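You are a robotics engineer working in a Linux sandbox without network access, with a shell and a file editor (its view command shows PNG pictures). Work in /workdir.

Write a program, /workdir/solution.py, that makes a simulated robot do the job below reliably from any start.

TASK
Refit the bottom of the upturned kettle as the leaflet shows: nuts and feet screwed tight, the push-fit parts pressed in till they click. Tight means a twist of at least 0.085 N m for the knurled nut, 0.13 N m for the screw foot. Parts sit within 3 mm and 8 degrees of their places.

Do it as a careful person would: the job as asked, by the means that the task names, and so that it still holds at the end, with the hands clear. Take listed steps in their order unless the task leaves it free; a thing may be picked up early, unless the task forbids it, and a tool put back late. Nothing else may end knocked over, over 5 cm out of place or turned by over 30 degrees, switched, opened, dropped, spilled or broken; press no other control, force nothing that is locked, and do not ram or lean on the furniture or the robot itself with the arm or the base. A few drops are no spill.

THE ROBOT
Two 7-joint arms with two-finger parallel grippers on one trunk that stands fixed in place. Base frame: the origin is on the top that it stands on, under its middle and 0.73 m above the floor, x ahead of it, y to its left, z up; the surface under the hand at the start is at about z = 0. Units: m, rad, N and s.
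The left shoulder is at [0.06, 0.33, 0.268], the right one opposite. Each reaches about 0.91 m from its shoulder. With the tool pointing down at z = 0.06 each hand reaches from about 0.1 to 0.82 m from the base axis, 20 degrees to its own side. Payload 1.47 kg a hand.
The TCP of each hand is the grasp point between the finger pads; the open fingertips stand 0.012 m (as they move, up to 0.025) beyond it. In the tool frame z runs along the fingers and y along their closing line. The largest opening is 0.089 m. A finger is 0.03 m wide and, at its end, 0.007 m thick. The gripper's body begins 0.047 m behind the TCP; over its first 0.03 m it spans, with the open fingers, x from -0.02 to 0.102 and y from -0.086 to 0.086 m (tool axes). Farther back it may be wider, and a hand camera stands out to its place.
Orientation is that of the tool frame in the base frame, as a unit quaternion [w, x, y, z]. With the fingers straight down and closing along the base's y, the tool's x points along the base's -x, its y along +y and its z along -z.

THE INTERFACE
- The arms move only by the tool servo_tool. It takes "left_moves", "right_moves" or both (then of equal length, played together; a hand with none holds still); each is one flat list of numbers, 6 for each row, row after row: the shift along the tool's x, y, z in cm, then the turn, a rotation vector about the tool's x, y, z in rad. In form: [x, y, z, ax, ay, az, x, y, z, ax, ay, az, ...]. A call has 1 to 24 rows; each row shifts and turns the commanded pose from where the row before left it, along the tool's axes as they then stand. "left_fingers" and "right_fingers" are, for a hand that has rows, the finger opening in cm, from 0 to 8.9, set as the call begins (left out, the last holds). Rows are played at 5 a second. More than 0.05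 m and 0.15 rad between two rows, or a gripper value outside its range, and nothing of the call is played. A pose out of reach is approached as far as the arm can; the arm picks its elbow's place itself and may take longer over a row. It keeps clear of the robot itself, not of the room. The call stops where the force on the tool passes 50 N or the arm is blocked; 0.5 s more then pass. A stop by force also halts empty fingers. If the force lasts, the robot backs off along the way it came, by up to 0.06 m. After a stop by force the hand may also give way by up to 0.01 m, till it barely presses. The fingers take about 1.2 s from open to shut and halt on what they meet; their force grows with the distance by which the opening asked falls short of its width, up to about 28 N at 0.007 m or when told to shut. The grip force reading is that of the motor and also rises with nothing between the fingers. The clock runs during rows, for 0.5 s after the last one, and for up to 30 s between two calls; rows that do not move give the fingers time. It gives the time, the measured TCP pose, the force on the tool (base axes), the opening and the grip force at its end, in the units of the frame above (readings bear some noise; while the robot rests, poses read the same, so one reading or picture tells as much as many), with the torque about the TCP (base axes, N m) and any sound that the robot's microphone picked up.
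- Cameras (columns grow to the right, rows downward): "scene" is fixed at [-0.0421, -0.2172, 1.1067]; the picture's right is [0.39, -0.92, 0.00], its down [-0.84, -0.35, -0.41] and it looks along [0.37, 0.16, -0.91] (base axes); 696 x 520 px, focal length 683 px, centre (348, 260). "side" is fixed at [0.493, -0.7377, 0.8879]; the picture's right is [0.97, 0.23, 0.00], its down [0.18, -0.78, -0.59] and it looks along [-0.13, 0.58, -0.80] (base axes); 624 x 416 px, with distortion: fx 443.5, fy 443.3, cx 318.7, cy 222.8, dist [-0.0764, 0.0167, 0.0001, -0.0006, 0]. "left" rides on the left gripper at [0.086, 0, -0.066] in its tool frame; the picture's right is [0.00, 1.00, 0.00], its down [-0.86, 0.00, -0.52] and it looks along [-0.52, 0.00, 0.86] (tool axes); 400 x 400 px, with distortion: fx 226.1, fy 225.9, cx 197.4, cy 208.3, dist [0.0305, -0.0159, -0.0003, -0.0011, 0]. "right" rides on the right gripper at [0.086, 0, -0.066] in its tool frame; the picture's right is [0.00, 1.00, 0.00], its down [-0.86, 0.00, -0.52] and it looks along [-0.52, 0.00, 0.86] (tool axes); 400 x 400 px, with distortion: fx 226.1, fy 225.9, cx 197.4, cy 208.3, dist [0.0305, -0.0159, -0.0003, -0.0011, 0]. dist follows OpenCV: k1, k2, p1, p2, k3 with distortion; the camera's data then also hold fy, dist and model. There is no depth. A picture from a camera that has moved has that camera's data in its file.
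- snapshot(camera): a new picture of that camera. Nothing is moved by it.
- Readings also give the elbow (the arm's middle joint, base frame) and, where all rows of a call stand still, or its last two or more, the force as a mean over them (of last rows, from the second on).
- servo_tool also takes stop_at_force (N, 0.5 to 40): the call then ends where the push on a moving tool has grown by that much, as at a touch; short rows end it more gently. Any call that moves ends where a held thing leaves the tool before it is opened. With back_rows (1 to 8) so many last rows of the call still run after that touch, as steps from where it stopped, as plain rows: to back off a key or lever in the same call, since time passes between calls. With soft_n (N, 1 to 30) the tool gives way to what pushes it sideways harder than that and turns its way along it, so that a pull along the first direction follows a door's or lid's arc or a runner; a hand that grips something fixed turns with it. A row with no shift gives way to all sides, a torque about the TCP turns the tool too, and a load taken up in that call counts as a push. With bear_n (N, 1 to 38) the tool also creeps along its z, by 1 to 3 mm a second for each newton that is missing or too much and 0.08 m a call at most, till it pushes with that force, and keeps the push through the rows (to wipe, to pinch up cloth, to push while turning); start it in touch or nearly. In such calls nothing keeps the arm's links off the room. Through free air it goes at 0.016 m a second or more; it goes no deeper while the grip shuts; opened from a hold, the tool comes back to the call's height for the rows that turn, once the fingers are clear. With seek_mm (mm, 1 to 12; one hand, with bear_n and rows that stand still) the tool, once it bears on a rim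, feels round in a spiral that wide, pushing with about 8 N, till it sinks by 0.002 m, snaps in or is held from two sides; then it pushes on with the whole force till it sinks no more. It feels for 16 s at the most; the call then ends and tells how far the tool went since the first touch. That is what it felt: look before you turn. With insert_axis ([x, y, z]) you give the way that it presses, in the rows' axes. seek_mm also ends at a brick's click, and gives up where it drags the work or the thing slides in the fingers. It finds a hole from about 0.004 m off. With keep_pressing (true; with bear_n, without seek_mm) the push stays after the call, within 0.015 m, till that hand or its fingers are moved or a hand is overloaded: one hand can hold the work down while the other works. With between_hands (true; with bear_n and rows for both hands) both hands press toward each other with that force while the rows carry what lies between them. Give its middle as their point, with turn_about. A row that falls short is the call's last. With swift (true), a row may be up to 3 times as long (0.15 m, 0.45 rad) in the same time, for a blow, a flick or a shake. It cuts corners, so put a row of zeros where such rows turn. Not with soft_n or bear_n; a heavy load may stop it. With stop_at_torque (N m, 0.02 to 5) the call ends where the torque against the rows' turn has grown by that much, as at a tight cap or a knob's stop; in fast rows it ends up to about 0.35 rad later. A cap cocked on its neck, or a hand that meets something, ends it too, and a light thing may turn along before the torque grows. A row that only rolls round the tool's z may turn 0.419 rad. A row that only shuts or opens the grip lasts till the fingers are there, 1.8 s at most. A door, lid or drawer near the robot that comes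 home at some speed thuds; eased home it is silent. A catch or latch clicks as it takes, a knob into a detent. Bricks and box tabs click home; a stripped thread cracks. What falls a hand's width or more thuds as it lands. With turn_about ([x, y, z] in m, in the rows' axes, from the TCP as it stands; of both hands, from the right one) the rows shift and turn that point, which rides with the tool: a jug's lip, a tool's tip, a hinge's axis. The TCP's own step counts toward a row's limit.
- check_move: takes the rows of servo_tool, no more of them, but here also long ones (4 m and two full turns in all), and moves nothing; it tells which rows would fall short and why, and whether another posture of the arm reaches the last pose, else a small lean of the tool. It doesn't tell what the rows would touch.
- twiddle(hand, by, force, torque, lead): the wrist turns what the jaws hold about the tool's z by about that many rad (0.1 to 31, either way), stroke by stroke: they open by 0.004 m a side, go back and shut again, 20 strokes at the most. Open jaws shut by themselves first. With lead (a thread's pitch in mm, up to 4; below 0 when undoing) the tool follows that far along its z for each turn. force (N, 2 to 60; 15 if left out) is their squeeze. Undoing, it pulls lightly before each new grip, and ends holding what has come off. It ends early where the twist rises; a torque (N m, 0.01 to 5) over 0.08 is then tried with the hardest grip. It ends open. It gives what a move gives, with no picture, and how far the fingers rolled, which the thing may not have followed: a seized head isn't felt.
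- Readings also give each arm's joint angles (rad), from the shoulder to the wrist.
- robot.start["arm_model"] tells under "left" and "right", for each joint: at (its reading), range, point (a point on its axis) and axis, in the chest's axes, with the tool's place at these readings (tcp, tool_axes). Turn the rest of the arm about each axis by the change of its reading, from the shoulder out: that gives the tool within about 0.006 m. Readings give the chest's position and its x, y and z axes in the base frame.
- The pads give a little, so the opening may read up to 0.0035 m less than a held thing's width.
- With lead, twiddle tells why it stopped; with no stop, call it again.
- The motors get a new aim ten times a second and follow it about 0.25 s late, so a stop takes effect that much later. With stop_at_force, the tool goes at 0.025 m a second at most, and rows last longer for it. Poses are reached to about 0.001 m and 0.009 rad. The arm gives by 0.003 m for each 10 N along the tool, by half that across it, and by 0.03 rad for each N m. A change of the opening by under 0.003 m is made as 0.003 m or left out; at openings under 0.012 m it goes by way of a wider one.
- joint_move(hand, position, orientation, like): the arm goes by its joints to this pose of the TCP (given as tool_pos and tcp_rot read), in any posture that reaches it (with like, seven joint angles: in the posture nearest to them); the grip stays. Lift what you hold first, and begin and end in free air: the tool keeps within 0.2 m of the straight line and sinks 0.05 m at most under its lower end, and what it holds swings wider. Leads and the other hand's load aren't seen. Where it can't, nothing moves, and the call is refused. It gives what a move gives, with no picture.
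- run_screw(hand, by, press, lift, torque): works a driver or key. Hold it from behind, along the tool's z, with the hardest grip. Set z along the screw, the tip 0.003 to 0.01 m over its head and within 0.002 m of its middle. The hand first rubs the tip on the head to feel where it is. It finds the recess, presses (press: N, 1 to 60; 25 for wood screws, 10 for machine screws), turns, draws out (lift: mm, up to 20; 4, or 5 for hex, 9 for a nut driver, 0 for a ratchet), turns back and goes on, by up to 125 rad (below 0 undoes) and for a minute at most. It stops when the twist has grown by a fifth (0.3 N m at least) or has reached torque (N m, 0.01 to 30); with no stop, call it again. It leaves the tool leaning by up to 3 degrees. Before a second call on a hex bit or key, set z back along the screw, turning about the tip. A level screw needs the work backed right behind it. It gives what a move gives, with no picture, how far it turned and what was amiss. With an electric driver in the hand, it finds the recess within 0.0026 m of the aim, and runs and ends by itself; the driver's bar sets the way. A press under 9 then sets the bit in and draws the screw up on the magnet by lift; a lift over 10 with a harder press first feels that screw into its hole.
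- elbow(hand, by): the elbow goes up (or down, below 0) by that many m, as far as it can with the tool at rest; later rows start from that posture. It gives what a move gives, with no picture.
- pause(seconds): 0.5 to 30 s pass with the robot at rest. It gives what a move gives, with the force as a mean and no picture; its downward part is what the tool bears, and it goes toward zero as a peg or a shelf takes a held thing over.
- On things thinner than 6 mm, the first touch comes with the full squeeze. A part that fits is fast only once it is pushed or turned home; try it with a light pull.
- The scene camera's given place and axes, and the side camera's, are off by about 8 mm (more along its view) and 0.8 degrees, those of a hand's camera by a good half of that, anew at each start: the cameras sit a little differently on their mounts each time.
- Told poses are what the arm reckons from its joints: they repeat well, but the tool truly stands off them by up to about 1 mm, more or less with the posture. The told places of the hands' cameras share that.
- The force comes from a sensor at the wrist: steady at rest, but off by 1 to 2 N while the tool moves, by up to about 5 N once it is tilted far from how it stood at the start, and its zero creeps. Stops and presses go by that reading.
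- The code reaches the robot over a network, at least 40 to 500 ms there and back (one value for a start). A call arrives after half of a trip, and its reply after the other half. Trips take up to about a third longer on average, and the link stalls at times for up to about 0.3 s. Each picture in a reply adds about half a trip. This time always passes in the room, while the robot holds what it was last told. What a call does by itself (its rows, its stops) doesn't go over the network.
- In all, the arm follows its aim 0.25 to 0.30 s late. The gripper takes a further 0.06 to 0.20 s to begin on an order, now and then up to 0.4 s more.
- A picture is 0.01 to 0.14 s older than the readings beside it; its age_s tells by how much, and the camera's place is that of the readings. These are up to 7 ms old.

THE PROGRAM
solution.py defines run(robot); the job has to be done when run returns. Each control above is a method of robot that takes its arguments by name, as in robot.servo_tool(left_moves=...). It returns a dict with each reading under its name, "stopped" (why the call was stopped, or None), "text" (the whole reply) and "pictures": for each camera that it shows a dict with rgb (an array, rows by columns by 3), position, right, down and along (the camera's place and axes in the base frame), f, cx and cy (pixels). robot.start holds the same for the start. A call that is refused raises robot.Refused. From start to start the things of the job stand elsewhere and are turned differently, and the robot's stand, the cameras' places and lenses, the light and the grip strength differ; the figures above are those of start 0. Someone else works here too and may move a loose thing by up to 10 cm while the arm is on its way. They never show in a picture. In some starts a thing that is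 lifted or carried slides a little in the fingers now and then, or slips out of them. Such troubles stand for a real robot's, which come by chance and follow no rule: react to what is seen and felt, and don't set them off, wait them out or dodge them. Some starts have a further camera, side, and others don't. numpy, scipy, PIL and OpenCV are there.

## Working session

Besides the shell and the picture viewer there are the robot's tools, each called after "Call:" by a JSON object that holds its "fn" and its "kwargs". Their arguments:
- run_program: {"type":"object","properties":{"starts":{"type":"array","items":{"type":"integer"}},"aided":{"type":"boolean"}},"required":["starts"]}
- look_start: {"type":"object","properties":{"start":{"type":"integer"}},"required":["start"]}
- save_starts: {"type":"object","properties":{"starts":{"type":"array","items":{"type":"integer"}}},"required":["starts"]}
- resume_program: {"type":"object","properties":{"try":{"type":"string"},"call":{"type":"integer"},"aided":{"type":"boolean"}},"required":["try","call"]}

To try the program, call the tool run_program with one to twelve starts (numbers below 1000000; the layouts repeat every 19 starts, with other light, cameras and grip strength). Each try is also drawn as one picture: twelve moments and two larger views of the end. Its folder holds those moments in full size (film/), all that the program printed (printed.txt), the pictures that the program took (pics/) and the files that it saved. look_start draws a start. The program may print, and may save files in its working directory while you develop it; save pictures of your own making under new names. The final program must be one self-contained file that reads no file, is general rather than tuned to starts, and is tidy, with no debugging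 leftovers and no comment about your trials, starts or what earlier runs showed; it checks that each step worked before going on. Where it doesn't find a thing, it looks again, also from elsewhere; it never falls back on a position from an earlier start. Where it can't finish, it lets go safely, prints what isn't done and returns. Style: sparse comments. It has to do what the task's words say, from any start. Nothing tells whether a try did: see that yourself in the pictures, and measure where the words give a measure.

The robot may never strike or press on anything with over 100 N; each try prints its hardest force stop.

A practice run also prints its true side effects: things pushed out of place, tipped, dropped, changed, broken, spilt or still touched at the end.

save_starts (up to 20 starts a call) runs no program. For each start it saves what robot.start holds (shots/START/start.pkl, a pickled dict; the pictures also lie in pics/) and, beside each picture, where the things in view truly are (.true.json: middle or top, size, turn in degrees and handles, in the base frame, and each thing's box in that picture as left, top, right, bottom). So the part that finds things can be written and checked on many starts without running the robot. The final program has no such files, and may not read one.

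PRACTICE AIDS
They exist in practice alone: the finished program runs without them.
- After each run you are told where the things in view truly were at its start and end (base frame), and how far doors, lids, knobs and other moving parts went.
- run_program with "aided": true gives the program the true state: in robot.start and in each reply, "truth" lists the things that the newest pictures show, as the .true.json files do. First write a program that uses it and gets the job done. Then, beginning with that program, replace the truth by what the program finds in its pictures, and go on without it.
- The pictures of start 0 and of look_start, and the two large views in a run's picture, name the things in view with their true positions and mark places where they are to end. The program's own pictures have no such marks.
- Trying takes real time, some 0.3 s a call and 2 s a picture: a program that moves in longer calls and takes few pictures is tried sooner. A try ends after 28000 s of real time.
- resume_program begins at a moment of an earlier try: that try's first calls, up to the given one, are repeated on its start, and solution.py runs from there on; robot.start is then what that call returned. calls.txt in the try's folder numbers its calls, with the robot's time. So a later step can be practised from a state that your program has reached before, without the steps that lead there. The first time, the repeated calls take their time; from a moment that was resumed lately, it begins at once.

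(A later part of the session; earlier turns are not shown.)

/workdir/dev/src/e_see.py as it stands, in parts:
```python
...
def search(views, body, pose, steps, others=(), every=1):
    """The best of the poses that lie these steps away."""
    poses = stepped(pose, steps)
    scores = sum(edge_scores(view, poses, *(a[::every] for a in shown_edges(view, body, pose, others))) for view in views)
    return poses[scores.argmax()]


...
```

Call:
{"fn": "run_program", "kwargs": {"starts": [138,144,145,150,151,152,153,154,155,156,157,158], "aided": true}}

```text
start 138: the program ran to its end; ended at 2326 s after 1320 calls; force stops 0; side effects: none; picture: runs/061_start138/film.png
truly, at the start (base frame, m): thermal cut-out middle [0.459, 0.178, 0.007], turned -116.0 degrees; kettle control middle [0.368, 0.099, 0.015], turned -90.0 degrees; ceramic spacer middle [0.307, 0.039, 0.007], turned 91.0 degrees; ceramic spacer middle [0.459, 0.248, 0.007], turned 99.0 degrees; steam pipe middle [0.512, 0.105, 0.013], turned 66.0 degrees; coupler seal middle [0.296, -0.028, 0.006], turned 176.0 degrees; bottom cover middle [0.573, -0.351, 0.022], turned 151.0 degrees; knurled nut middle [0.573, 0.042, 0.006], turned -142.0 degrees; knurled nut middle [0.557, 0.229, 0.006], turned -116.0 degrees; red link middle [0.542, 0.153, 0.006], turned 151.0 degrees; blue link middle [0.273, 0.268, 0.006], turned -29.0 degrees; pilot light middle [0.392, 0.212, 0.006], turned 40.0 degrees; switch arm middle [0.394, 0.342, 0.005], turned -14.0 degrees; switch paddle middle [0.263, -0.112, 0.006], turned 126.0 degrees; screw foot middle [0.261, 0.077, 0.007], turned 70.0 degrees; screw foot middle [0.409, -0.233, 0.007], turned 2.0 degrees
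truly, at the end (base frame, m): thermal cut-out middle [0.455, -0.019, 0.161], turned -139.0 degrees; kettle control middle [0.455, -0.019, 0.182], turned -90.0 degrees; ceramic spacer middle [0.49, -0.019, 0.161], turned 34.0 degrees; coupler seal middle [0.455, -0.02, 0.177], turned 129.0 degrees; bottom cover middle [0.456, -0.018, 0.177], turned -91.0 degrees; knurled nut middle [0.42, -0.018, 0.177], turned 165.0 degrees; knurled nut middle [0.49, -0.019, 0.177], turned -151.0 degrees; red link middle [0.44, 0.011, 0.166], turned -90.0 degrees; pilot light middle [0.476, -0.05, 0.166], turned -32.0 degrees; switch arm middle [0.455, -0.083, 0.167], turned -91.0 degrees; switch paddle middle [0.454, -0.109, 0.179], turned 179.0 degrees; screw foot middle [0.456, 0.042, 0.197], turned 36.0 degrees; screw foot middle [0.508, -0.05, 0.197], turned -66.0 degrees; screw foot middle [0.402, -0.049, 0.197], turned -113.0 degrees; vent cap middle [0.427, -0.051, 0.193], turned 177.0 degrees
Setback: the bottom cover slipped out
Tightened to (N m): knurled nut 0.17, knurled nut 0.16, screw foot 0.22, screw foot 0.23, screw foot 0.22
All parts are fitted.
sim 2326 real 2476 cpu 153 seeks 3

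start 144: the program ran to its end; ended at 2628 s after 1407 calls; force stops 0; side effects: none; picture: runs/061_start144/film.png
truly, at the start (base frame, m): thermal cut-out middle [0.492, 0.116, 0.007], turned -2.0 degrees; kettle control middle [0.539, 0.137, 0.015], turned -179.0 degrees; ceramic spacer middle [0.483, 0.315, 0.007], turned -151.0 degrees; ceramic spacer middle [0.27, -0.055, 0.007], turned 13.0 degrees; steam pipe middle [0.498, 0.055, 0.013], turned 0.0 degrees; coupler seal middle [0.304, -0.19, 0.006], turned 63.0 degrees; bottom cover middle [0.629, -0.313, 0.022], turned -117.0 degrees; knurled nut middle [0.326, 0.155, 0.006], turned 31.0 degrees; knurled nut middle [0.503, 0.257, 0.006], turned -43.0 degrees; red link middle [0.597, -0.049, 0.006], turned -156.0 degrees; blue link middle [0.312, 0.031, 0.006], turned -128.0 degrees; pilot light middle [0.393, 0.378, 0.006], turned 129.0 degrees; switch arm middle [0.415, -0.242, 0.005], turned 15.0 degrees; switch paddle middle [0.237, 0.029, 0.006], turned 86.0 degrees; screw foot middle [0.26, -0.101, 0.007], turned 85.0 degrees; screw foot middle [0.329, -0.367, 0.007], turned 62.0 degrees
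truly, at the end (base frame, m): thermal cut-out middle [0.455, -0.069, 0.161], turned -29.0 degrees; kettle control middle [0.454, -0.068, 0.182], turned 90.0 degrees; ceramic spacer middle [0.42, -0.068, 0.161], turned 94.0 degrees; coupler seal middle [0.454, -0.068, 0.177], turned 144.0 degrees; bottom cover middle [0.455, -0.069, 0.177], turned -91.0 degrees; knurled nut middle [0.42, -0.068, 0.177], turned -9.0 degrees; knurled nut middle [0.49, -0.069, 0.177], turned -62.0 degrees; red link middle [0.44, -0.039, 0.166], turned -90.0 degrees; blue link middle [0.47, -0.039, 0.166], turned -91.0 degrees; pilot light middle [0.476, -0.1, 0.166], turned -142.0 degrees; switch arm middle [0.454, -0.133, 0.167], turned -91.0 degrees; switch paddle middle [0.454, -0.159, 0.179], turned -1.0 degrees; screw foot middle [0.507, -0.099, 0.197], turned 106.0 degrees; screw foot middle [0.455, -0.008, 0.197], turned 103.0 degrees; screw foot middle [0.402, -0.099, 0.197], turned -149.0 degrees; vent cap middle [0.427, -0.102, 0.193], turned 109.0 degrees
Setback: the fingers did not close on the pilot light
Setback: the bottom cover stays too high
Tightened to (N m): knurled nut 0.20, knurled nut 0.20, screw foot 0.23, screw foot 0.23, screw foot 0.26
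All parts are fitted.
sim 2627 real 2671 cpu 147 seeks 5

start 145: the program ran to its end; ended at 2001 s after 1371 calls; force stops 0; side effects: none; picture: runs/061_start145/film.png
truly, at the start (base frame, m): thermal cut-out middle [0.315, -0.139, 0.007], turned -117.0 degrees; kettle control middle [0.508, 0.16, 0.015], turned 108.0 degrees; ceramic spacer middle [0.334, -0.197, 0.007], turned -112.0 degrees; ceramic spacer middle [0.655, -0.045, 0.007], turned -161.0 degrees; steam pipe middle [0.527, 0.226, 0.013], turned 148.0 degrees; coupler seal middle [0.506, -0.307, 0.006], turned -95.0 degrees; bottom cover middle [0.631, -0.155, 0.022], turned -92.0 degrees; knurled nut middle [0.474, 0.041, 0.006], turned -73.0 degrees; knurled nut middle [0.211, -0.055, 0.006], turned -60.0 degrees; red link middle [0.172, -0.184, 0.006], turned -133.0 degrees; blue link middle [0.273, 0.054, 0.006], turned -58.0 degrees; pilot light middle [0.384, 0.053, 0.006], turned -69.0 degrees; switch arm middle [0.435, 0.275, 0.005], turned -57.0 degrees; switch paddle middle [0.296, -0.233, 0.006], turned 171.0 degrees; screw foot middle [0.252, -0.316, 0.007], turned 10.0 degrees; screw foot middle [0.285, -0.03, 0.007], turned -112.0 degrees
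truly, at the end (base frame, m): thermal cut-out middle [0.455, -0.069, 0.161], turned -83.0 degrees; kettle control middle [0.456, -0.07, 0.182], turned 90.0 degrees; ceramic spacer middle [0.42, -0.069, 0.161], turned -39.0 degrees; ceramic spacer middle [0.49, -0.069, 0.161], turned 157.0 degrees; steam pipe middle [0.434, -0.1, 0.167], turned 103.0 degrees; coupler seal middle [0.456, -0.069, 0.177], turned 16.0 degrees; bottom cover middle [0.456, -0.069, 0.177], turned -90.0 degrees; knurled nut middle [0.49, -0.07, 0.177], turned -92.0 degrees; red link middle [0.44, -0.039, 0.166], turned -91.0 degrees; blue link middle [0.47, -0.039, 0.166], turned -90.0 degrees; pilot light middle [0.476, -0.1, 0.166], turned -8.0 degrees; switch arm middle [0.455, -0.133, 0.167], turned -90.0 degrees; switch paddle middle [0.455, -0.159, 0.179], turned 89.0 degrees; screw foot middle [0.508, -0.1, 0.197], turned -2.0 degrees; screw foot middle [0.402, -0.099, 0.197], turned -127.0 degrees; screw foot middle [0.455, -0.008, 0.197], turned 67.0 degrees
Setback: the thermal cut-out does not go onto its seat
Tightened to (N m): knurled nut 0.15, knurled nut 0.16, screw foot 0.23, screw foot 0.31, screw foot 0.37
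All parts are fitted.
sim 2001 real 2220 cpu 141 seeks 7

start 150: the program ran to its end; ended at 2102 s after 1408 calls; force stops 0; side effects: none; picture: runs/061_start150/film.png
truly, at the start (base frame, m): thermal cut-out middle [0.334, 0.282, 0.007], turned 59.0 degrees; kettle control middle [0.48, 0.2, 0.015], turned -73.0 degrees; ceramic spacer middle [0.279, -0.011, 0.007], turned 40.0 degrees; ceramic spacer middle [0.37, 0.074, 0.007], turned -6.0 degrees; steam pipe middle [0.406, 0.111, 0.013], turned -140.0 degrees; coupler seal middle [0.186, 0.031, 0.006], turned -148.0 degrees; bottom cover middle [0.564, -0.362, 0.022], turned -110.0 degrees; knurled nut middle [0.234, 0.14, 0.006], turned -69.0 degrees; knurled nut middle [0.47, 0.04, 0.006], turned 95.0 degrees; red link middle [0.238, -0.055, 0.006], turned -29.0 degrees; blue link middle [0.33, 0.08, 0.011], turned -164.0 degrees; pilot light middle [0.524, -0.032, 0.006], turned 10.0 degrees; switch arm middle [0.241, 0.067, 0.005], turned -83.0 degrees; switch paddle middle [0.172, -0.33, 0.006], turned 84.0 degrees; screw foot middle [0.28, -0.323, 0.007], turned 15.0 degrees; screw foot middle [0.333, -0.378, 0.007], turned 116.0 degrees
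truly, at the end (base frame, m): thermal cut-out middle [0.406, -0.119, 0.161], turned -9.0 degrees; kettle control middle [0.405, -0.119, 0.182], turned -90.0 degrees; ceramic spacer middle [0.37, -0.119, 0.161], turned 95.0 degrees; ceramic spacer middle [0.44, -0.118, 0.161], turned -40.0 degrees; steam pipe middle [0.385, -0.15, 0.167], turned -171.0 degrees; coupler seal middle [0.405, -0.119, 0.177], turned 70.0 degrees; bottom cover middle [0.406, -0.12, 0.177], turned -90.0 degrees; knurled nut middle [0.37, -0.119, 0.177], turned -44.0 degrees; red link middle [0.39, -0.089, 0.166], turned 91.0 degrees; blue link middle [0.42, -0.089, 0.166], turned 90.0 degrees; switch arm middle [0.405, -0.183, 0.167], turned -90.0 degrees; switch paddle middle [0.406, -0.209, 0.179], turned -1.0 degrees; screw foot middle [0.353, -0.149, 0.197], turned 28.0 degrees; screw foot middle [0.458, -0.149, 0.197], turned 139.0 degrees; screw foot middle [0.405, -0.058, 0.197], turned 88.0 degrees; vent cap middle [0.378, -0.153, 0.193], turned -14.0 degrees
Setback: the thermal cut-out does not go onto its seat
Tightened to (N m): knurled nut 0.18, knurled nut 0.19, screw foot 0.22, screw foot 0.24, screw foot 0.24
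All parts are fitted.
sim 2102 real 2255 cpu 183 seeks 3

start 151: the program ran to its end; ended at 2186 s after 1386 calls; force stops 0; side effects: none; picture: runs/061_start151/film.png
truly, at the start (base frame, m): thermal cut-out middle [0.406, 0.147, 0.007], turned 57.0 degrees; kettle control middle [0.392, 0.22, 0.015], turned -77.0 degrees; ceramic spacer middle [0.082, -0.04, 0.007], turned -26.0 degrees; ceramic spacer middle [0.446, 0.288, 0.007], turned 104.0 degrees; steam pipe middle [0.474, 0.234, 0.013], turned -63.0 degrees; coupler seal middle [0.148, -0.107, 0.006], turned 155.0 degrees; bottom cover middle [0.462, -0.34, 0.022], turned 4.0 degrees; knurled nut middle [0.203, 0.267, 0.006], turned 80.0 degrees; knurled nut middle [0.398, 0.069, 0.006], turned -70.0 degrees; red link middle [0.312, 0.291, 0.006], turned 41.0 degrees; blue link middle [0.271, 0.401, 0.006], turned -22.0 degrees; pilot light middle [0.22, 0.028, 0.006], turned 120.0 degrees; switch arm middle [0.508, -0.071, 0.005], turned -123.0 degrees; switch paddle middle [0.209, -0.171, 0.006], turned 30.0 degrees; screw foot middle [0.307, -0.416, 0.007], turned 1.0 degrees; screw foot middle [0.247, -0.264, 0.007], turned 55.0 degrees
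truly, at the end (base frame, m): kettle control middle [0.356, -0.069, 0.182], turned -91.0 degrees; ceramic spacer middle [0.321, -0.068, 0.161], turned -69.0 degrees; ceramic spacer middle [0.39, -0.07, 0.161], turned 50.0 degrees; steam pipe middle [0.334, -0.1, 0.167], turned -110.0 degrees; coupler seal middle [0.356, -0.069, 0.177], turned -108.0 degrees; bottom cover middle [0.356, -0.068, 0.177], turned -91.0 degrees; knurled nut middle [0.391, -0.07, 0.177], turned 31.0 degrees; red link middle [0.341, -0.039, 0.166], turned 90.0 degrees; blue link middle [0.371, -0.039, 0.166], turned -90.0 degrees; pilot light middle [0.376, -0.1, 0.166], turned 110.0 degrees; switch arm middle [0.355, -0.133, 0.167], turned -91.0 degrees; switch paddle middle [0.354, -0.159, 0.179], turned -92.0 degrees; screw foot middle [0.357, -0.008, 0.197], turned 38.0 degrees; screw foot middle [0.302, -0.099, 0.197], turned 47.0 degrees; screw foot middle [0.408, -0.1, 0.197], turned 102.0 degrees; vent cap middle [0.328, -0.101, 0.193], turned 14.0 degrees
Setback: the fingers did not close on the screw foot
Tightened to (N m): knurled nut 0.16, knurled nut 0.15, screw foot 0.26, screw foot 0.33, screw foot 0.21
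All parts are fitted.
sim 2186 real 2346 cpu 172 seeks 2

start 152: the program ran to its end; ended at 1643 s after 1154 calls; force stops 0; side effects: none; picture: runs/061_start152/film.png
truly, at the start (base frame, m): thermal cut-out middle [0.341, 0.034, 0.007], turned 96.0 degrees; kettle control middle [0.505, 0.136, 0.015], turned -36.0 degrees; ceramic spacer middle [0.23, 0.23, 0.007], turned 144.0 degrees; ceramic spacer middle [0.296, -0.007, 0.007], turned 106.0 degrees; steam pipe middle [0.4, 0.036, 0.013], turned -5.0 degrees; coupler seal middle [0.18, -0.408, 0.006], turned -16.0 degrees; bottom cover middle [0.434, -0.388, 0.022], turned 106.0 degrees; knurled nut middle [0.601, -0.087, 0.006], turned -82.0 degrees; knurled nut middle [0.229, 0.173, 0.006], turned 2.0 degrees; red link middle [0.459, 0.261, 0.006], turned 6.0 degrees; blue link middle [0.329, 0.298, 0.006], turned 57.0 degrees; pilot light middle [0.111, -0.103, 0.006], turned 177.0 degrees; switch arm middle [0.394, 0.155, 0.005], turned -126.0 degrees; switch paddle middle [0.14, 0.134, 0.006], turned 155.0 degrees; screw foot middle [0.442, 0.061, 0.007], turned 136.0 degrees; screw foot middle [0.546, -0.153, 0.007], turned -35.0 degrees
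truly, at the end (base frame, m): thermal cut-out middle [0.406, -0.119, 0.161], turned 78.0 degrees; kettle control middle [0.406, -0.119, 0.182], turned -91.0 degrees; ceramic spacer middle [0.371, -0.119, 0.161], turned 35.0 degrees; ceramic spacer middle [0.44, -0.119, 0.161], turned 106.0 degrees; coupler seal middle [0.407, -0.118, 0.177], turned 100.0 degrees; bottom cover middle [0.406, -0.115, 0.19], turned -90.0 degrees; knurled nut middle [0.371, -0.119, 0.177], turned -24.0 degrees; knurled nut middle [0.441, -0.119, 0.177], turned -15.0 degrees; red link middle [0.391, -0.089, 0.166], turned 90.0 degrees; blue link middle [0.421, -0.089, 0.166], turned 90.0 degrees; pilot light middle [0.427, -0.15, 0.166], turned 21.0 degrees; switch arm middle [0.405, -0.183, 0.167], turned -91.0 degrees; switch paddle middle [0.14, 0.134, 0.006], turned 155.0 degrees; screw foot middle [0.442, 0.061, 0.007], turned 136.0 degrees; screw foot middle [0.546, -0.153, 0.007], turned -35.0 degrees; screw foot middle [0.257, -0.121, 0.007], turned 26.0 degrees
Setback: the bottom cover slipped out
Stopped: no bottom cover is to be seen
Tightened to (N m): knurled nut 0.18, knurled nut 0.15
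Not done: bottom cover, screw foot, screw foot, screw foot, switch paddle, vent cap
sim 1642 real 1614 cpu 157 seeks 2

start 153: the program ran to its end; ended at 2469 s after 1386 calls; force stops 0; side effects: none; picture: runs/061_start153/film.png
truly, at the start (base frame, m): thermal cut-out middle [0.329, 0.056, 0.007], turned -116.0 degrees; kettle control middle [0.235, -0.04, 0.015], turned 13.0 degrees; ceramic spacer middle [0.345, -0.171, 0.007], turned 134.0 degrees; ceramic spacer middle [0.584, 0.151, 0.007], turned 122.0 degrees; steam pipe middle [0.45, 0.311, 0.013], turned 107.0 degrees; coupler seal middle [0.447, -0.314, 0.006], turned 5.0 degrees; bottom cover middle [0.588, -0.366, 0.022], turned 95.0 degrees; knurled nut middle [0.225, 0.189, 0.006], turned 165.0 degrees; knurled nut middle [0.573, 0.031, 0.006], turned -173.0 degrees; red link middle [0.498, 0.327, 0.006], turned 116.0 degrees; blue link middle [0.514, 0.128, 0.006], turned -5.0 degrees; pilot light middle [0.488, 0.217, 0.006], turned -3.0 degrees; switch arm middle [0.198, -0.188, 0.005], turned 157.0 degrees; switch paddle middle [0.275, 0.187, 0.006], turned 45.0 degrees; screw foot middle [0.287, -0.154, 0.007], turned 42.0 degrees; screw foot middle [0.39, -0.247, 0.007], turned 59.0 degrees
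truly, at the end (base frame, m): thermal cut-out middle [0.456, -0.07, 0.161], turned -117.0 degrees; kettle control middle [0.456, -0.071, 0.182], turned 89.0 degrees; ceramic spacer middle [0.491, -0.07, 0.161], turned 132.0 degrees; ceramic spacer middle [0.421, -0.07, 0.161], turned 95.0 degrees; steam pipe middle [0.434, -0.101, 0.167], turned 63.0 degrees; coupler seal middle [0.456, -0.07, 0.177], turned 125.0 degrees; bottom cover middle [0.456, -0.07, 0.177], turned -91.0 degrees; knurled nut middle [0.421, -0.07, 0.177], turned 70.0 degrees; knurled nut middle [0.49, -0.071, 0.177], turned 167.0 degrees; red link middle [0.441, -0.04, 0.166], turned -91.0 degrees; blue link middle [0.471, -0.041, 0.166], turned -90.0 degrees; pilot light middle [0.476, -0.102, 0.166], turned -70.0 degrees; switch arm middle [0.455, -0.134, 0.167], turned -91.0 degrees; switch paddle middle [0.454, -0.16, 0.179], turned -2.0 degrees; screw foot middle [0.508, -0.102, 0.197], turned 48.0 degrees; screw foot middle [0.402, -0.1, 0.197], turned -6.0 degrees
Setback: the fingers did not close on the blue link
Tightened to (N m): knurled nut 0.18, knurled nut 0.17, screw foot 0.25, screw foot 0.28, screw foot 0.25
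All parts are fitted.
sim 2468 real 2529 cpu 145 seeks 1

start 154: the program ran to its end; ended at 2246 s after 1381 calls; force stops 0; side effects: none; picture: runs/061_start154/film.png
truly, at the start (base frame, m): thermal cut-out middle [0.217, 0.266, 0.007], turned 150.0 degrees; kettle control middle [0.479, 0.293, 0.015], turned 39.0 degrees; ceramic spacer middle [0.405, 0.133, 0.007], turned 15.0 degrees; ceramic spacer middle [0.271, 0.006, 0.007], turned 71.0 degrees; steam pipe middle [0.471, 0.116, 0.013], turned 29.0 degrees; coupler seal middle [0.253, -0.189, 0.006], turned -175.0 degrees; bottom cover middle [0.393, -0.265, 0.022], turned -86.0 degrees; knurled nut middle [0.522, 0.128, 0.006], turned 44.0 degrees; knurled nut middle [0.38, 0.236, 0.006], turned 44.0 degrees; red link middle [0.355, 0.386, 0.006], turned 26.0 degrees; blue link middle [0.275, 0.068, 0.006], turned 147.0 degrees; pilot light middle [0.071, 0.033, 0.006], turned 21.0 degrees; switch arm middle [0.243, -0.054, 0.005], turned -145.0 degrees; switch paddle middle [0.175, 0.015, 0.006], turned -14.0 degrees; screw foot middle [0.608, 0.022, 0.007], turned 53.0 degrees; screw foot middle [0.539, -0.046, 0.007], turned -172.0 degrees
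truly, at the end (base frame, m): thermal cut-out middle [0.405, -0.02, 0.161], turned -171.0 degrees; kettle control middle [0.404, -0.02, 0.182], turned -90.0 degrees; ceramic spacer middle [0.37, -0.02, 0.161], turned 51.0 degrees; ceramic spacer middle [0.44, -0.02, 0.161], turned -64.0 degrees; steam pipe middle [0.383, -0.051, 0.167], turned 15.0 degrees; coupler seal middle [0.404, -0.02, 0.177], turned -79.0 degrees; bottom cover middle [0.405, -0.02, 0.177], turned -90.0 degrees; knurled nut middle [0.37, -0.02, 0.177], turned 74.0 degrees; knurled nut middle [0.44, -0.02, 0.177], turned 43.0 degrees; red link middle [0.39, 0.01, 0.166], turned -90.0 degrees; blue link middle [0.42, 0.01, 0.166], turned 90.0 degrees; pilot light middle [0.426, -0.051, 0.166], turned -30.0 degrees; switch arm middle [0.404, -0.084, 0.167], turned -90.0 degrees; switch paddle middle [0.404, -0.11, 0.179], turned -90.0 degrees; screw foot middle [0.405, 0.041, 0.197], turned 32.0 degrees; screw foot middle [0.457, -0.051, 0.197], turned 138.0 degrees
Setback: stopped (left hand): the held thing left the tool; the commanded pose is now the measured one
Setback: the red link slipped out
Tightened to (N m): knurled nut 0.23, knurled nut 0.18, screw foot 0.21, screw foot 0.25, screw foot 0.22
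All parts are fitted.
sim 2246 real 2338 cpu 207 seeks 0

start 155: the program ran to its end; ended at 2083 s after 1383 calls; force stops 0; side effects: none; picture: runs/061_start155/film.png
truly, at the start (base frame, m): thermal cut-out middle [0.522, 0.213, 0.007], turned 71.0 degrees; kettle control middle [0.549, 0.282, 0.015], turned 79.0 degrees; ceramic spacer middle [0.448, 0.106, 0.007], turned -97.0 degrees; ceramic spacer middle [0.553, 0.076, 0.007], turned 43.0 degrees; steam pipe middle [0.534, 0.373, 0.013], turned 126.0 degrees; coupler seal middle [0.389, -0.241, 0.006], turned -116.0 degrees; bottom cover middle [0.437, -0.38, 0.022], turned 88.0 degrees; knurled nut middle [0.265, -0.01, 0.006], turned 35.0 degrees; knurled nut middle [0.401, 0.051, 0.006], turned 171.0 degrees; red link middle [0.462, 0.272, 0.006], turned 45.0 degrees; blue link middle [0.382, -0.234, 0.017], turned 155.0 degrees; pilot light middle [0.291, 0.096, 0.006], turned -36.0 degrees; switch arm middle [0.233, 0.13, 0.005], turned 68.0 degrees; switch paddle middle [0.663, -0.119, 0.006], turned 146.0 degrees; screw foot middle [0.584, -0.033, 0.007], turned 75.0 degrees; screw foot middle [0.278, -0.179, 0.007], turned -154.0 degrees
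truly, at the end (base frame, m): thermal cut-out middle [0.455, -0.071, 0.161], turned 42.0 degrees; kettle control middle [0.456, -0.071, 0.182], turned 90.0 degrees; ceramic spacer middle [0.49, -0.071, 0.161], turned 34.0 degrees; steam pipe middle [0.435, -0.102, 0.167], turned 51.0 degrees; coupler seal middle [0.456, -0.07, 0.177], turned -46.0 degrees; bottom cover middle [0.456, -0.071, 0.177], turned -90.0 degrees; knurled nut middle [0.42, -0.071, 0.177], turned 98.0 degrees; red link middle [0.44, -0.041, 0.166], turned 90.0 degrees; blue link middle [0.47, -0.041, 0.166], turned -90.0 degrees; pilot light middle [0.476, -0.102, 0.166], turned -23.0 degrees; switch arm middle [0.455, -0.135, 0.167], turned -90.0 degrees; switch paddle middle [0.455, -0.161, 0.179], turned 0.0 degrees; screw foot middle [0.508, -0.101, 0.197], turned 37.0 degrees; screw foot middle [0.455, -0.01, 0.197], turned -161.0 degrees; screw foot middle [0.402, -0.101, 0.197], turned 7.0 degrees; vent cap middle [0.428, -0.104, 0.193], turned -143.0 degrees
Setback: stopped (right hand): the held thing left the tool; the commanded pose is now the measured one
Setback: the switch arm slipped out
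Tightened to (N m): knurled nut 0.15, knurled nut 0.15, screw foot 0.30, screw foot 0.23, screw foot 0.25
All parts are fitted.
sim 2082 real 2247 cpu 208 seeks 1
 1371.0  946 HEARD thud

start 156: the program ran to its end; ended at 1979 s after 1411 calls; force stops 0; side effects: none; picture: runs/061_start156/film.png
truly, at the start (base frame, m): thermal cut-out middle [0.446, 0.204, 0.007], turned -171.0 degrees; kettle control middle [0.419, 0.126, 0.015], turned -50.0 degrees; ceramic spacer middle [0.524, -0.021, 0.007], turned 177.0 degrees; ceramic spacer middle [0.535, 0.104, 0.007], turned 134.0 degrees; steam pipe middle [0.207, 0.123, 0.013], turned -18.0 degrees; coupler seal middle [0.396, -0.196, 0.006], turned -23.0 degrees; bottom cover middle [0.635, -0.245, 0.022], turned 6.0 degrees; knurled nut middle [0.272, 0.028, 0.006], turned -108.0 degrees; knurled nut middle [0.237, 0.02, 0.006], turned -137.0 degrees; red link middle [0.501, 0.334, 0.006], turned 60.0 degrees; blue link middle [0.253, 0.093, 0.006], turned -121.0 degrees; pilot light middle [0.285, 0.322, 0.006], turned 161.0 degrees; switch arm middle [0.52, -0.209, 0.005], turned 93.0 degrees; switch paddle middle [0.185, 0.009, 0.006], turned -2.0 degrees; screw foot middle [0.29, -0.184, 0.007], turned 2.0 degrees; screw foot middle [0.244, -0.092, 0.007], turned -69.0 degrees
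truly, at the end (base frame, m): kettle control middle [0.406, -0.019, 0.182], turned -91.0 degrees; ceramic spacer middle [0.37, -0.018, 0.161], turned 84.0 degrees; ceramic spacer middle [0.44, -0.019, 0.161], turned 136.0 degrees; steam pipe middle [0.384, -0.05, 0.167], turned -34.0 degrees; coupler seal middle [0.406, -0.018, 0.177], turned -51.0 degrees; bottom cover middle [0.406, -0.018, 0.177], turned -91.0 degrees; knurled nut middle [0.37, -0.019, 0.177], turned -149.0 degrees; knurled nut middle [0.44, -0.019, 0.177], turned -131.0 degrees; blue link middle [0.42, 0.011, 0.166], turned -90.0 degrees; pilot light middle [0.426, -0.05, 0.166], turned 141.0 degrees; switch arm middle [0.404, -0.083, 0.167], turned -90.0 degrees; switch paddle middle [0.404, -0.109, 0.179], turned 0.0 degrees; screw foot middle [0.406, 0.042, 0.197], turned 0.0 degrees; screw foot middle [0.352, -0.049, 0.197], turned -99.0 degrees; screw foot middle [0.458, -0.05, 0.197], turned 57.0 degrees; vent cap middle [0.377, -0.051, 0.193], turned -100.0 degrees
Setback: the pilot light slipped out
Tightened to (N m): knurled nut 0.15, knurled nut 0.16, screw foot 0.23, screw foot 0.23, screw foot 0.25
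All parts are fitted.
sim 1979 real 2067 cpu 163 seeks 0

start 157: the program ran to its end; ended at 2015 s after 1299 calls; force stops 0; side effects: none; picture: runs/061_start157/film.png
truly, at the start (base frame, m): thermal cut-out middle [0.459, 0.178, 0.007], turned -116.0 degrees; kettle control middle [0.368, 0.099, 0.015], turned -90.0 degrees; ceramic spacer middle [0.307, 0.039, 0.007], turned 91.0 degrees; ceramic spacer middle [0.459, 0.248, 0.007], turned 99.0 degrees; steam pipe middle [0.512, 0.105, 0.013], turned 66.0 degrees; coupler seal middle [0.296, -0.028, 0.006], turned 176.0 degrees; bottom cover middle [0.573, -0.351, 0.022], turned 151.0 degrees; knurled nut middle [0.573, 0.042, 0.006], turned -142.0 degrees; knurled nut middle [0.557, 0.229, 0.006], turned -116.0 degrees; red link middle [0.542, 0.153, 0.006], turned 151.0 degrees; blue link middle [0.273, 0.268, 0.006], turned -29.0 degrees; pilot light middle [0.392, 0.212, 0.006], turned 40.0 degrees; switch arm middle [0.394, 0.342, 0.005], turned -14.0 degrees; switch paddle middle [0.263, -0.112, 0.006], turned 126.0 degrees; screw foot middle [0.261, 0.077, 0.007], turned 70.0 degrees; screw foot middle [0.409, -0.234, 0.007], turned 2.0 degrees
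truly, at the end (base frame, m): thermal cut-out middle [0.456, -0.019, 0.161], turned -145.0 degrees; kettle control middle [0.456, -0.019, 0.182], turned -91.0 degrees; ceramic spacer middle [0.491, -0.02, 0.161], turned 14.0 degrees; ceramic spacer middle [0.421, -0.019, 0.161], turned 142.0 degrees; coupler seal middle [0.457, -0.019, 0.177], turned -137.0 degrees; bottom cover middle [0.457, -0.019, 0.177], turned -91.0 degrees; blue link middle [0.471, 0.011, 0.166], turned 89.0 degrees; pilot light middle [0.477, -0.05, 0.166], turned -32.0 degrees; switch arm middle [0.455, -0.083, 0.167], turned -91.0 degrees; switch paddle middle [0.454, -0.109, 0.179], turned -2.0 degrees; screw foot middle [0.457, 0.042, 0.197], turned 47.0 degrees; screw foot middle [0.508, -0.05, 0.197], turned 8.0 degrees; screw foot middle [0.402, -0.049, 0.197], turned 36.0 degrees; vent cap middle [0.428, -0.051, 0.193], turned 177.0 degrees
Setback: the coupler seal slipped out
Tightened to (N m): knurled nut 0.20, knurled nut 0.21, screw foot 0.28, screw foot 0.31, screw foot 0.23
All parts are fitted.
sim 2015 real 2208 cpu 151 seeks 3

start 158: the program ran to its end; ended at 2139 s after 1306 calls; force stops 0; side effects: none; picture: runs/061_start158/film.png
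truly, at the start (base frame, m): thermal cut-out middle [0.192, 0.22, 0.007], turned -143.0 degrees; kettle control middle [0.528, 0.249, 0.015], turned 102.0 degrees; ceramic spacer middle [0.272, -0.109, 0.007], turned 6.0 degrees; ceramic spacer middle [0.51, 0.11, 0.007], turned 155.0 degrees; steam pipe middle [0.448, 0.221, 0.013], turned 33.0 degrees; coupler seal middle [0.347, -0.137, 0.006], turned 173.0 degrees; bottom cover middle [0.472, -0.375, 0.022], turned -154.0 degrees; knurled nut middle [0.472, 0.134, 0.006], turned -18.0 degrees; knurled nut middle [0.283, 0.174, 0.006], turned 18.0 degrees; red link middle [0.503, 0.348, 0.006], turned -15.0 degrees; blue link middle [0.321, -0.047, 0.006], turned -103.0 degrees; pilot light middle [0.213, 0.058, 0.006], turned 21.0 degrees; switch arm middle [0.576, 0.15, 0.005], turned -82.0 degrees; switch paddle middle [0.22, -0.197, 0.006], turned -80.0 degrees; screw foot middle [0.261, -0.265, 0.007], turned 20.0 degrees; screw foot middle [0.296, -0.165, 0.007], turned 150.0 degrees
truly, at the end (base frame, m): thermal cut-out middle [0.456, -0.07, 0.161], turned 176.0 degrees; kettle control middle [0.457, -0.07, 0.182], turned 89.0 degrees; ceramic spacer middle [0.491, -0.07, 0.161], turned -9.0 degrees; ceramic spacer middle [0.421, -0.069, 0.161], turned 76.0 degrees; steam pipe middle [0.435, -0.101, 0.167], turned 3.0 degrees; coupler seal middle [0.457, -0.071, 0.177], turned 15.0 degrees; bottom cover middle [0.457, -0.07, 0.177], turned -91.0 degrees; knurled nut middle [0.491, -0.071, 0.177], turned -40.0 degrees; knurled nut middle [0.421, -0.07, 0.177], turned 39.0 degrees; blue link middle [0.471, -0.04, 0.166], turned 89.0 degrees; pilot light middle [0.477, -0.101, 0.166], turned -43.0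 degrees; switch arm middle [0.455, -0.134, 0.167], turned -90.0 degrees; switch paddle middle [0.455, -0.16, 0.179], turned 89.0 degrees; screw foot middle [0.509, -0.101, 0.197], turned 30.0 degrees; screw foot middle [0.457, -0.009, 0.197], turned 160.0 degrees; screw foot middle [0.403, -0.1, 0.197], turned -10.0 degrees
Tightened to (N m): knurled nut 0.15, knurled nut 0.15, screw foot 0.22, screw foot 0.28, screw foot 0.26
All parts are fitted.
sim 2138 real 2174 cpu 139 seeks 0
```

```bash
cd /workdir; grep -A60 "STEP bottom cover" runs/061_start152/log.txt | grep -v "scan\|found" | cut -c1-170 | head -32; n=$(grep -m1 "TROUBLE" runs/061_start152/log.txt | awk '{print $2}'); awk -v n=$n '$2>n-16 && $2<=n+2' runs/061_start152/calls_dev.txt | cut -c1-260; cat > /tmp/h4.py <<'E'
import glob,re,sys
for f in sorted(glob.glob(f'/workdir/runs/{sys.argv[1]}/log.txt')):
    L=[l.rstrip() for l in open(f) if not re.search(r'\[v\d|scan|found|kettle \[',l)]
    for i,l in enumerate(L):
        if 'TROUBLE' in l and re.search(sys.argv[2],l):
            print(f[14:27]); print('\n'.join(x[:170] for x in L[i-int(sys.argv[3]):i+1+int(sys.argv[4])]))
E
cp /tmp/h4.py dev/tools; python3 /tmp/h4.py '061*' 'seat|high' 9 0
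```

```text
 1313.6  972 STEP bottom cover
 1313.6  972 plan bottom cover right cost 1.86 0.48 lean 0 final [ 434.6 -387.5   22. ] [0. 0. 1.]
 1318.5  975 [v097 right real 1369 cpu 118]
 1318.5  975 kettle [ 404.7  -117.81] -90.34 0.71
 1325.6  980 [v098 right real 1373 cpu 119]
 1325.6  980 plan bottom cover right cost 1.75 0.48 lean 0 final [ 434.6 -387.6   22. ] [0. 0. 1.]
 1332.6  985 pick width 34.8 of 35.6 off [-0.39  0.71 -0.05]
 1333.7  987 [v099 right real 1378 cpu 120]
 1340.1  992 [v100 right real 1384 cpu 120]
 1340.1  992 in hand [ 4.7   0.04 -0.  ] [-0.   1.5  0.3] 0.45
 1345.8  997 over [ 1.11  0.03 20.37]
 1346.9  998 down [ 0.51 -0.07 19.97] limit 7.0
 1360.7 1005 STOPPED stopped in row 3 (right hand): the held thing left the tool; the commanded pose is now the measured one [0.524, -0.222, 0.026, 2.255, -0.016, 1.082, 
 1360.7 1005 SEEK [ 3.11  0.73 21.67] ): the held thing left the tool; the comma
 1360.7 1005 TROUBLE the bottom cover slipped out
 1363.0 1007 STEP bottom cover
 1363.0 1007 SURVEY right 269 left 1567 80
 1370.5 1011 [v101 right real 1436 cpu 122]
 1370.5 1011 SURVEY right 196 left 1326 79
 1375.0 1014 [v102 right real 1439 cpu 123]
 1375.0 1014 SURVEY right 123 left 1161 78
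 1375.0 1014 SURVEY left 383 left 1567 92
 1384.5 1018 [v103 left real 1448 cpu 125]
 1384.5 1018 SURVEY left 341 left 1216 91
 1391.4 1022 [v104 left real 1452 cpu 126]
 1391.4 1022 SURVEY left 242 left 889 90
 1398.4 1026 [v105 left real 1456 cpu 126]
 1398.4 1026 SURVEY left 198 left 672 89
 1403.3 1029 [v106 left real 1458 cpu 126]
 1403.3 1029 SURVEY right 156 left 484 88
 1410.1 1034 [v107 right real 1462 cpu 126]
 1410.1 1034 SURVEY right 77 left 330 87
 1339.0  990 joint r p [ 404.7 -116.9  286.2] w 34.8 g 27.6 F [ 0.3  0.2 -0.5] M [-0.03  0.08 -0.01] {} | None | None
 1340.1  991 pause r p [ 404.9 -117.   285.8] w 34.8 g 28.1 F [ 0.2  0.1 -0.7] M [-0.01  0.06  0.  ] {'seconds': 0.5} | None | None
 1341.7  993 servo r p [ 409.1 -118.3  236.8] w 34.8 g 27.8 F [-1.4  0.6  4.8] M [-0.35  0.22 -0.03] {'right_moves': 4} | None | None
 1342.8  994 servo r p [ 409.1 -118.3  236.7] w 34.8 g 28.3 F [-2.6  0.7  8. ] M [-0.3   0.26 -0.02] {'right_moves': 2} | None | None
 1343.8  995 servo r p [ 409.6 -118.5  236.5] w 34.8 g 27.3 F [-1.6 -0.9 12.2] M [-0.26  0.24  0.08] {'right_moves': 2} | None | None
 1344.8  996 servo r p [ 409.8 -118.5  236.5] w 34.8 g 27.5 F [-1.1 -1.8 14.7] M [-0.03  0.2   0.08] {'right_moves': 2} | None | None
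 1345.8  997 pause r p [ 409.8 -118.5  236.5] w 34.8 g 27.7 F [-1.  -1.7 14.7] M [-0.03  0.21  0.06] {'seconds': 0.5} | None | None
 1346.9  998 servo r p [ 409.2 -118.6  236.1] w 34.8 g 27.7 F [0.4 0.9 1.2] M [0.03 0.   0.01] {'stop_at_force': 4, 'right_moves': 8} | stopped in row 3 (right hand): the force on the tool changed by as much as was asked; the commanded pose now lies on the row
 1347.8  999 servo r p [ 408.4 -119.3  236.2] w 34.8 g 28.2 F [-0.1  0.5  4.6] M [0.22 0.05 0.02] {'right_moves': 1} | None | None
 1348.6 1000 servo r p [ 408.9 -118.4  236.1] w 34.8 g 27.9 F [-1.7 -1.8 10.8] M [ 0.3  -0.03  0.04] {'right_moves': 1} | None | None
 1349.4 1001 servo r p [ 409.  -118.1  235.3] w 34.8 g 27.9 F [-2.5 -1.3 15.1] M [ 0.52 -0.02  0.04] {'right_moves': 1} | None | None
 1350.2 1002 servo r p [ 409.3 -118.   234.8] w 34.8 g 27.8 F [-2.9 -1.3 16.4] M [ 0.56 -0.06  0.06] {'right_moves': 1} | None | None
 1351.0 1003 servo r p [ 410.  -118.1  234.9] w 34.8 g 27.6 F [-3.2 -1.5 18.4] M [ 0.55 -0.05  0.07] {'right_moves': 1} | None | None
 1351.8 1004 servo r p [ 409.2 -117.8  234.7] w 34.8 g 27.9 F [-2.5 -1.7 16.8] M [ 0.53 -0.08  0.07] {'right_moves': 1} | None | None
 1360.7 1005 servo r p [ 411.8 -117.8  237.8] w 0.0 g 22.9 F [0.1 0.1 0. ] M [-0.03  0.04  0.01] {'bear_n': 6, 'seek_mm': 2, 'right_moves': 3} | stopped in row 3 (right hand): the held thing left the tool; the commanded pose is now the measured one | None
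 1361.9 1006 servo r p [ 411.6 -117.   238.5] w 11.9 g 0.1 F [0.2 0.3 0.2] M [-0.04  0.06  0.01] {'right_moves': 1, 'right_fingers': 1.2} | None | None
 1363.0 1007 servo r p [ 411.9 -117.1  259.4] w 11.9 g 0.1 F [0.3 0.1 0. ] M [-0.03  0.07 -0.01] {'right_moves': 2} | None | None
061_start144/
 1919.8 1050 over [-0.08  0.18 17.3 ]
 1921.5 1051 down [ 0.02  0.28 16.6 ] limit 7.0
 1934.0 1054 STOPPED stopped in row 3 (right hand): it sank and bears again, or is held from two sides; the commanded pose is now the measured one [0.548, 0.023, 0.028, 2
 1934.0 1054 SEEK [-0.68 -1.02  3.4 ] ): it sank and bears again, or is held fro
 1936.5 1056 laid [-0.58 -0.92  3.4 ] 0
 1939.9 1058 draw 4 [0.5 0.1 0.1]
 1942.2 1059 draw 9 [0.1 0.2 0.1]
 1944.4 1060 draw 14 [0.2 0.3 0. ]
 1946.6 1061 draw 19 [0.4 0.2 0.1]
 1946.6 1061 TROUBLE the bottom cover stays too high
061_start145/
  170.4  111 plan thermal cut-out right cost 2.65 1.59 lean 0 final [ 314.8 -138.2    6.5] [0. 0. 1.]
  178.6  117 pick width 17.7 of 17.6 off [ 0.47  0.04 -0.34]
  195.1  132 over [-0.14  0.08  7.  ]
  196.5  133 down [-0.14  0.18  2.6 ] limit 1.4
  216.0  137 SEEK [-0.64  0.18  2.2 ]
  234.0  139 SEEK [-3.14  2.68  2.5 ]
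  252.9  142 SEEK [-0.54  6.38  3.6 ]
  255.3  144 draw 4 [-0.1 -0.3  0. ]
  257.2  145 draw 9 [ 0.  -0.1  0. ]
  257.2  145 TROUBLE the thermal cut-out does not go onto its seat
061_start150/
  202.6  122 plan thermal cut-out right cost 2.15 1.75 lean 0 final [333.9 281.7   6.5] [0. 0. 1.]
  211.8  128 pick width 17.6 of 17.6 off [0.25 0.06 0.06]
  229.4  143 over [0.22 0.67 7.  ]
  230.9  144 down [ 0.42 -0.43  2.5 ] limit 1.4
  249.9  147 SEEK [0.72 0.77 2.  ]
  268.1  149 SEEK [-0.38  1.47  1.7 ]
  283.4  151 SEEK [-2.98 -6.73  3.7 ]
  287.1  154 draw 4 [1.6 1.1 1.4]
  288.9  155 draw 9 [ 0.5 -0.2  0.2]
  288.9  155 TROUBLE the thermal cut-out does not go onto its seat
```

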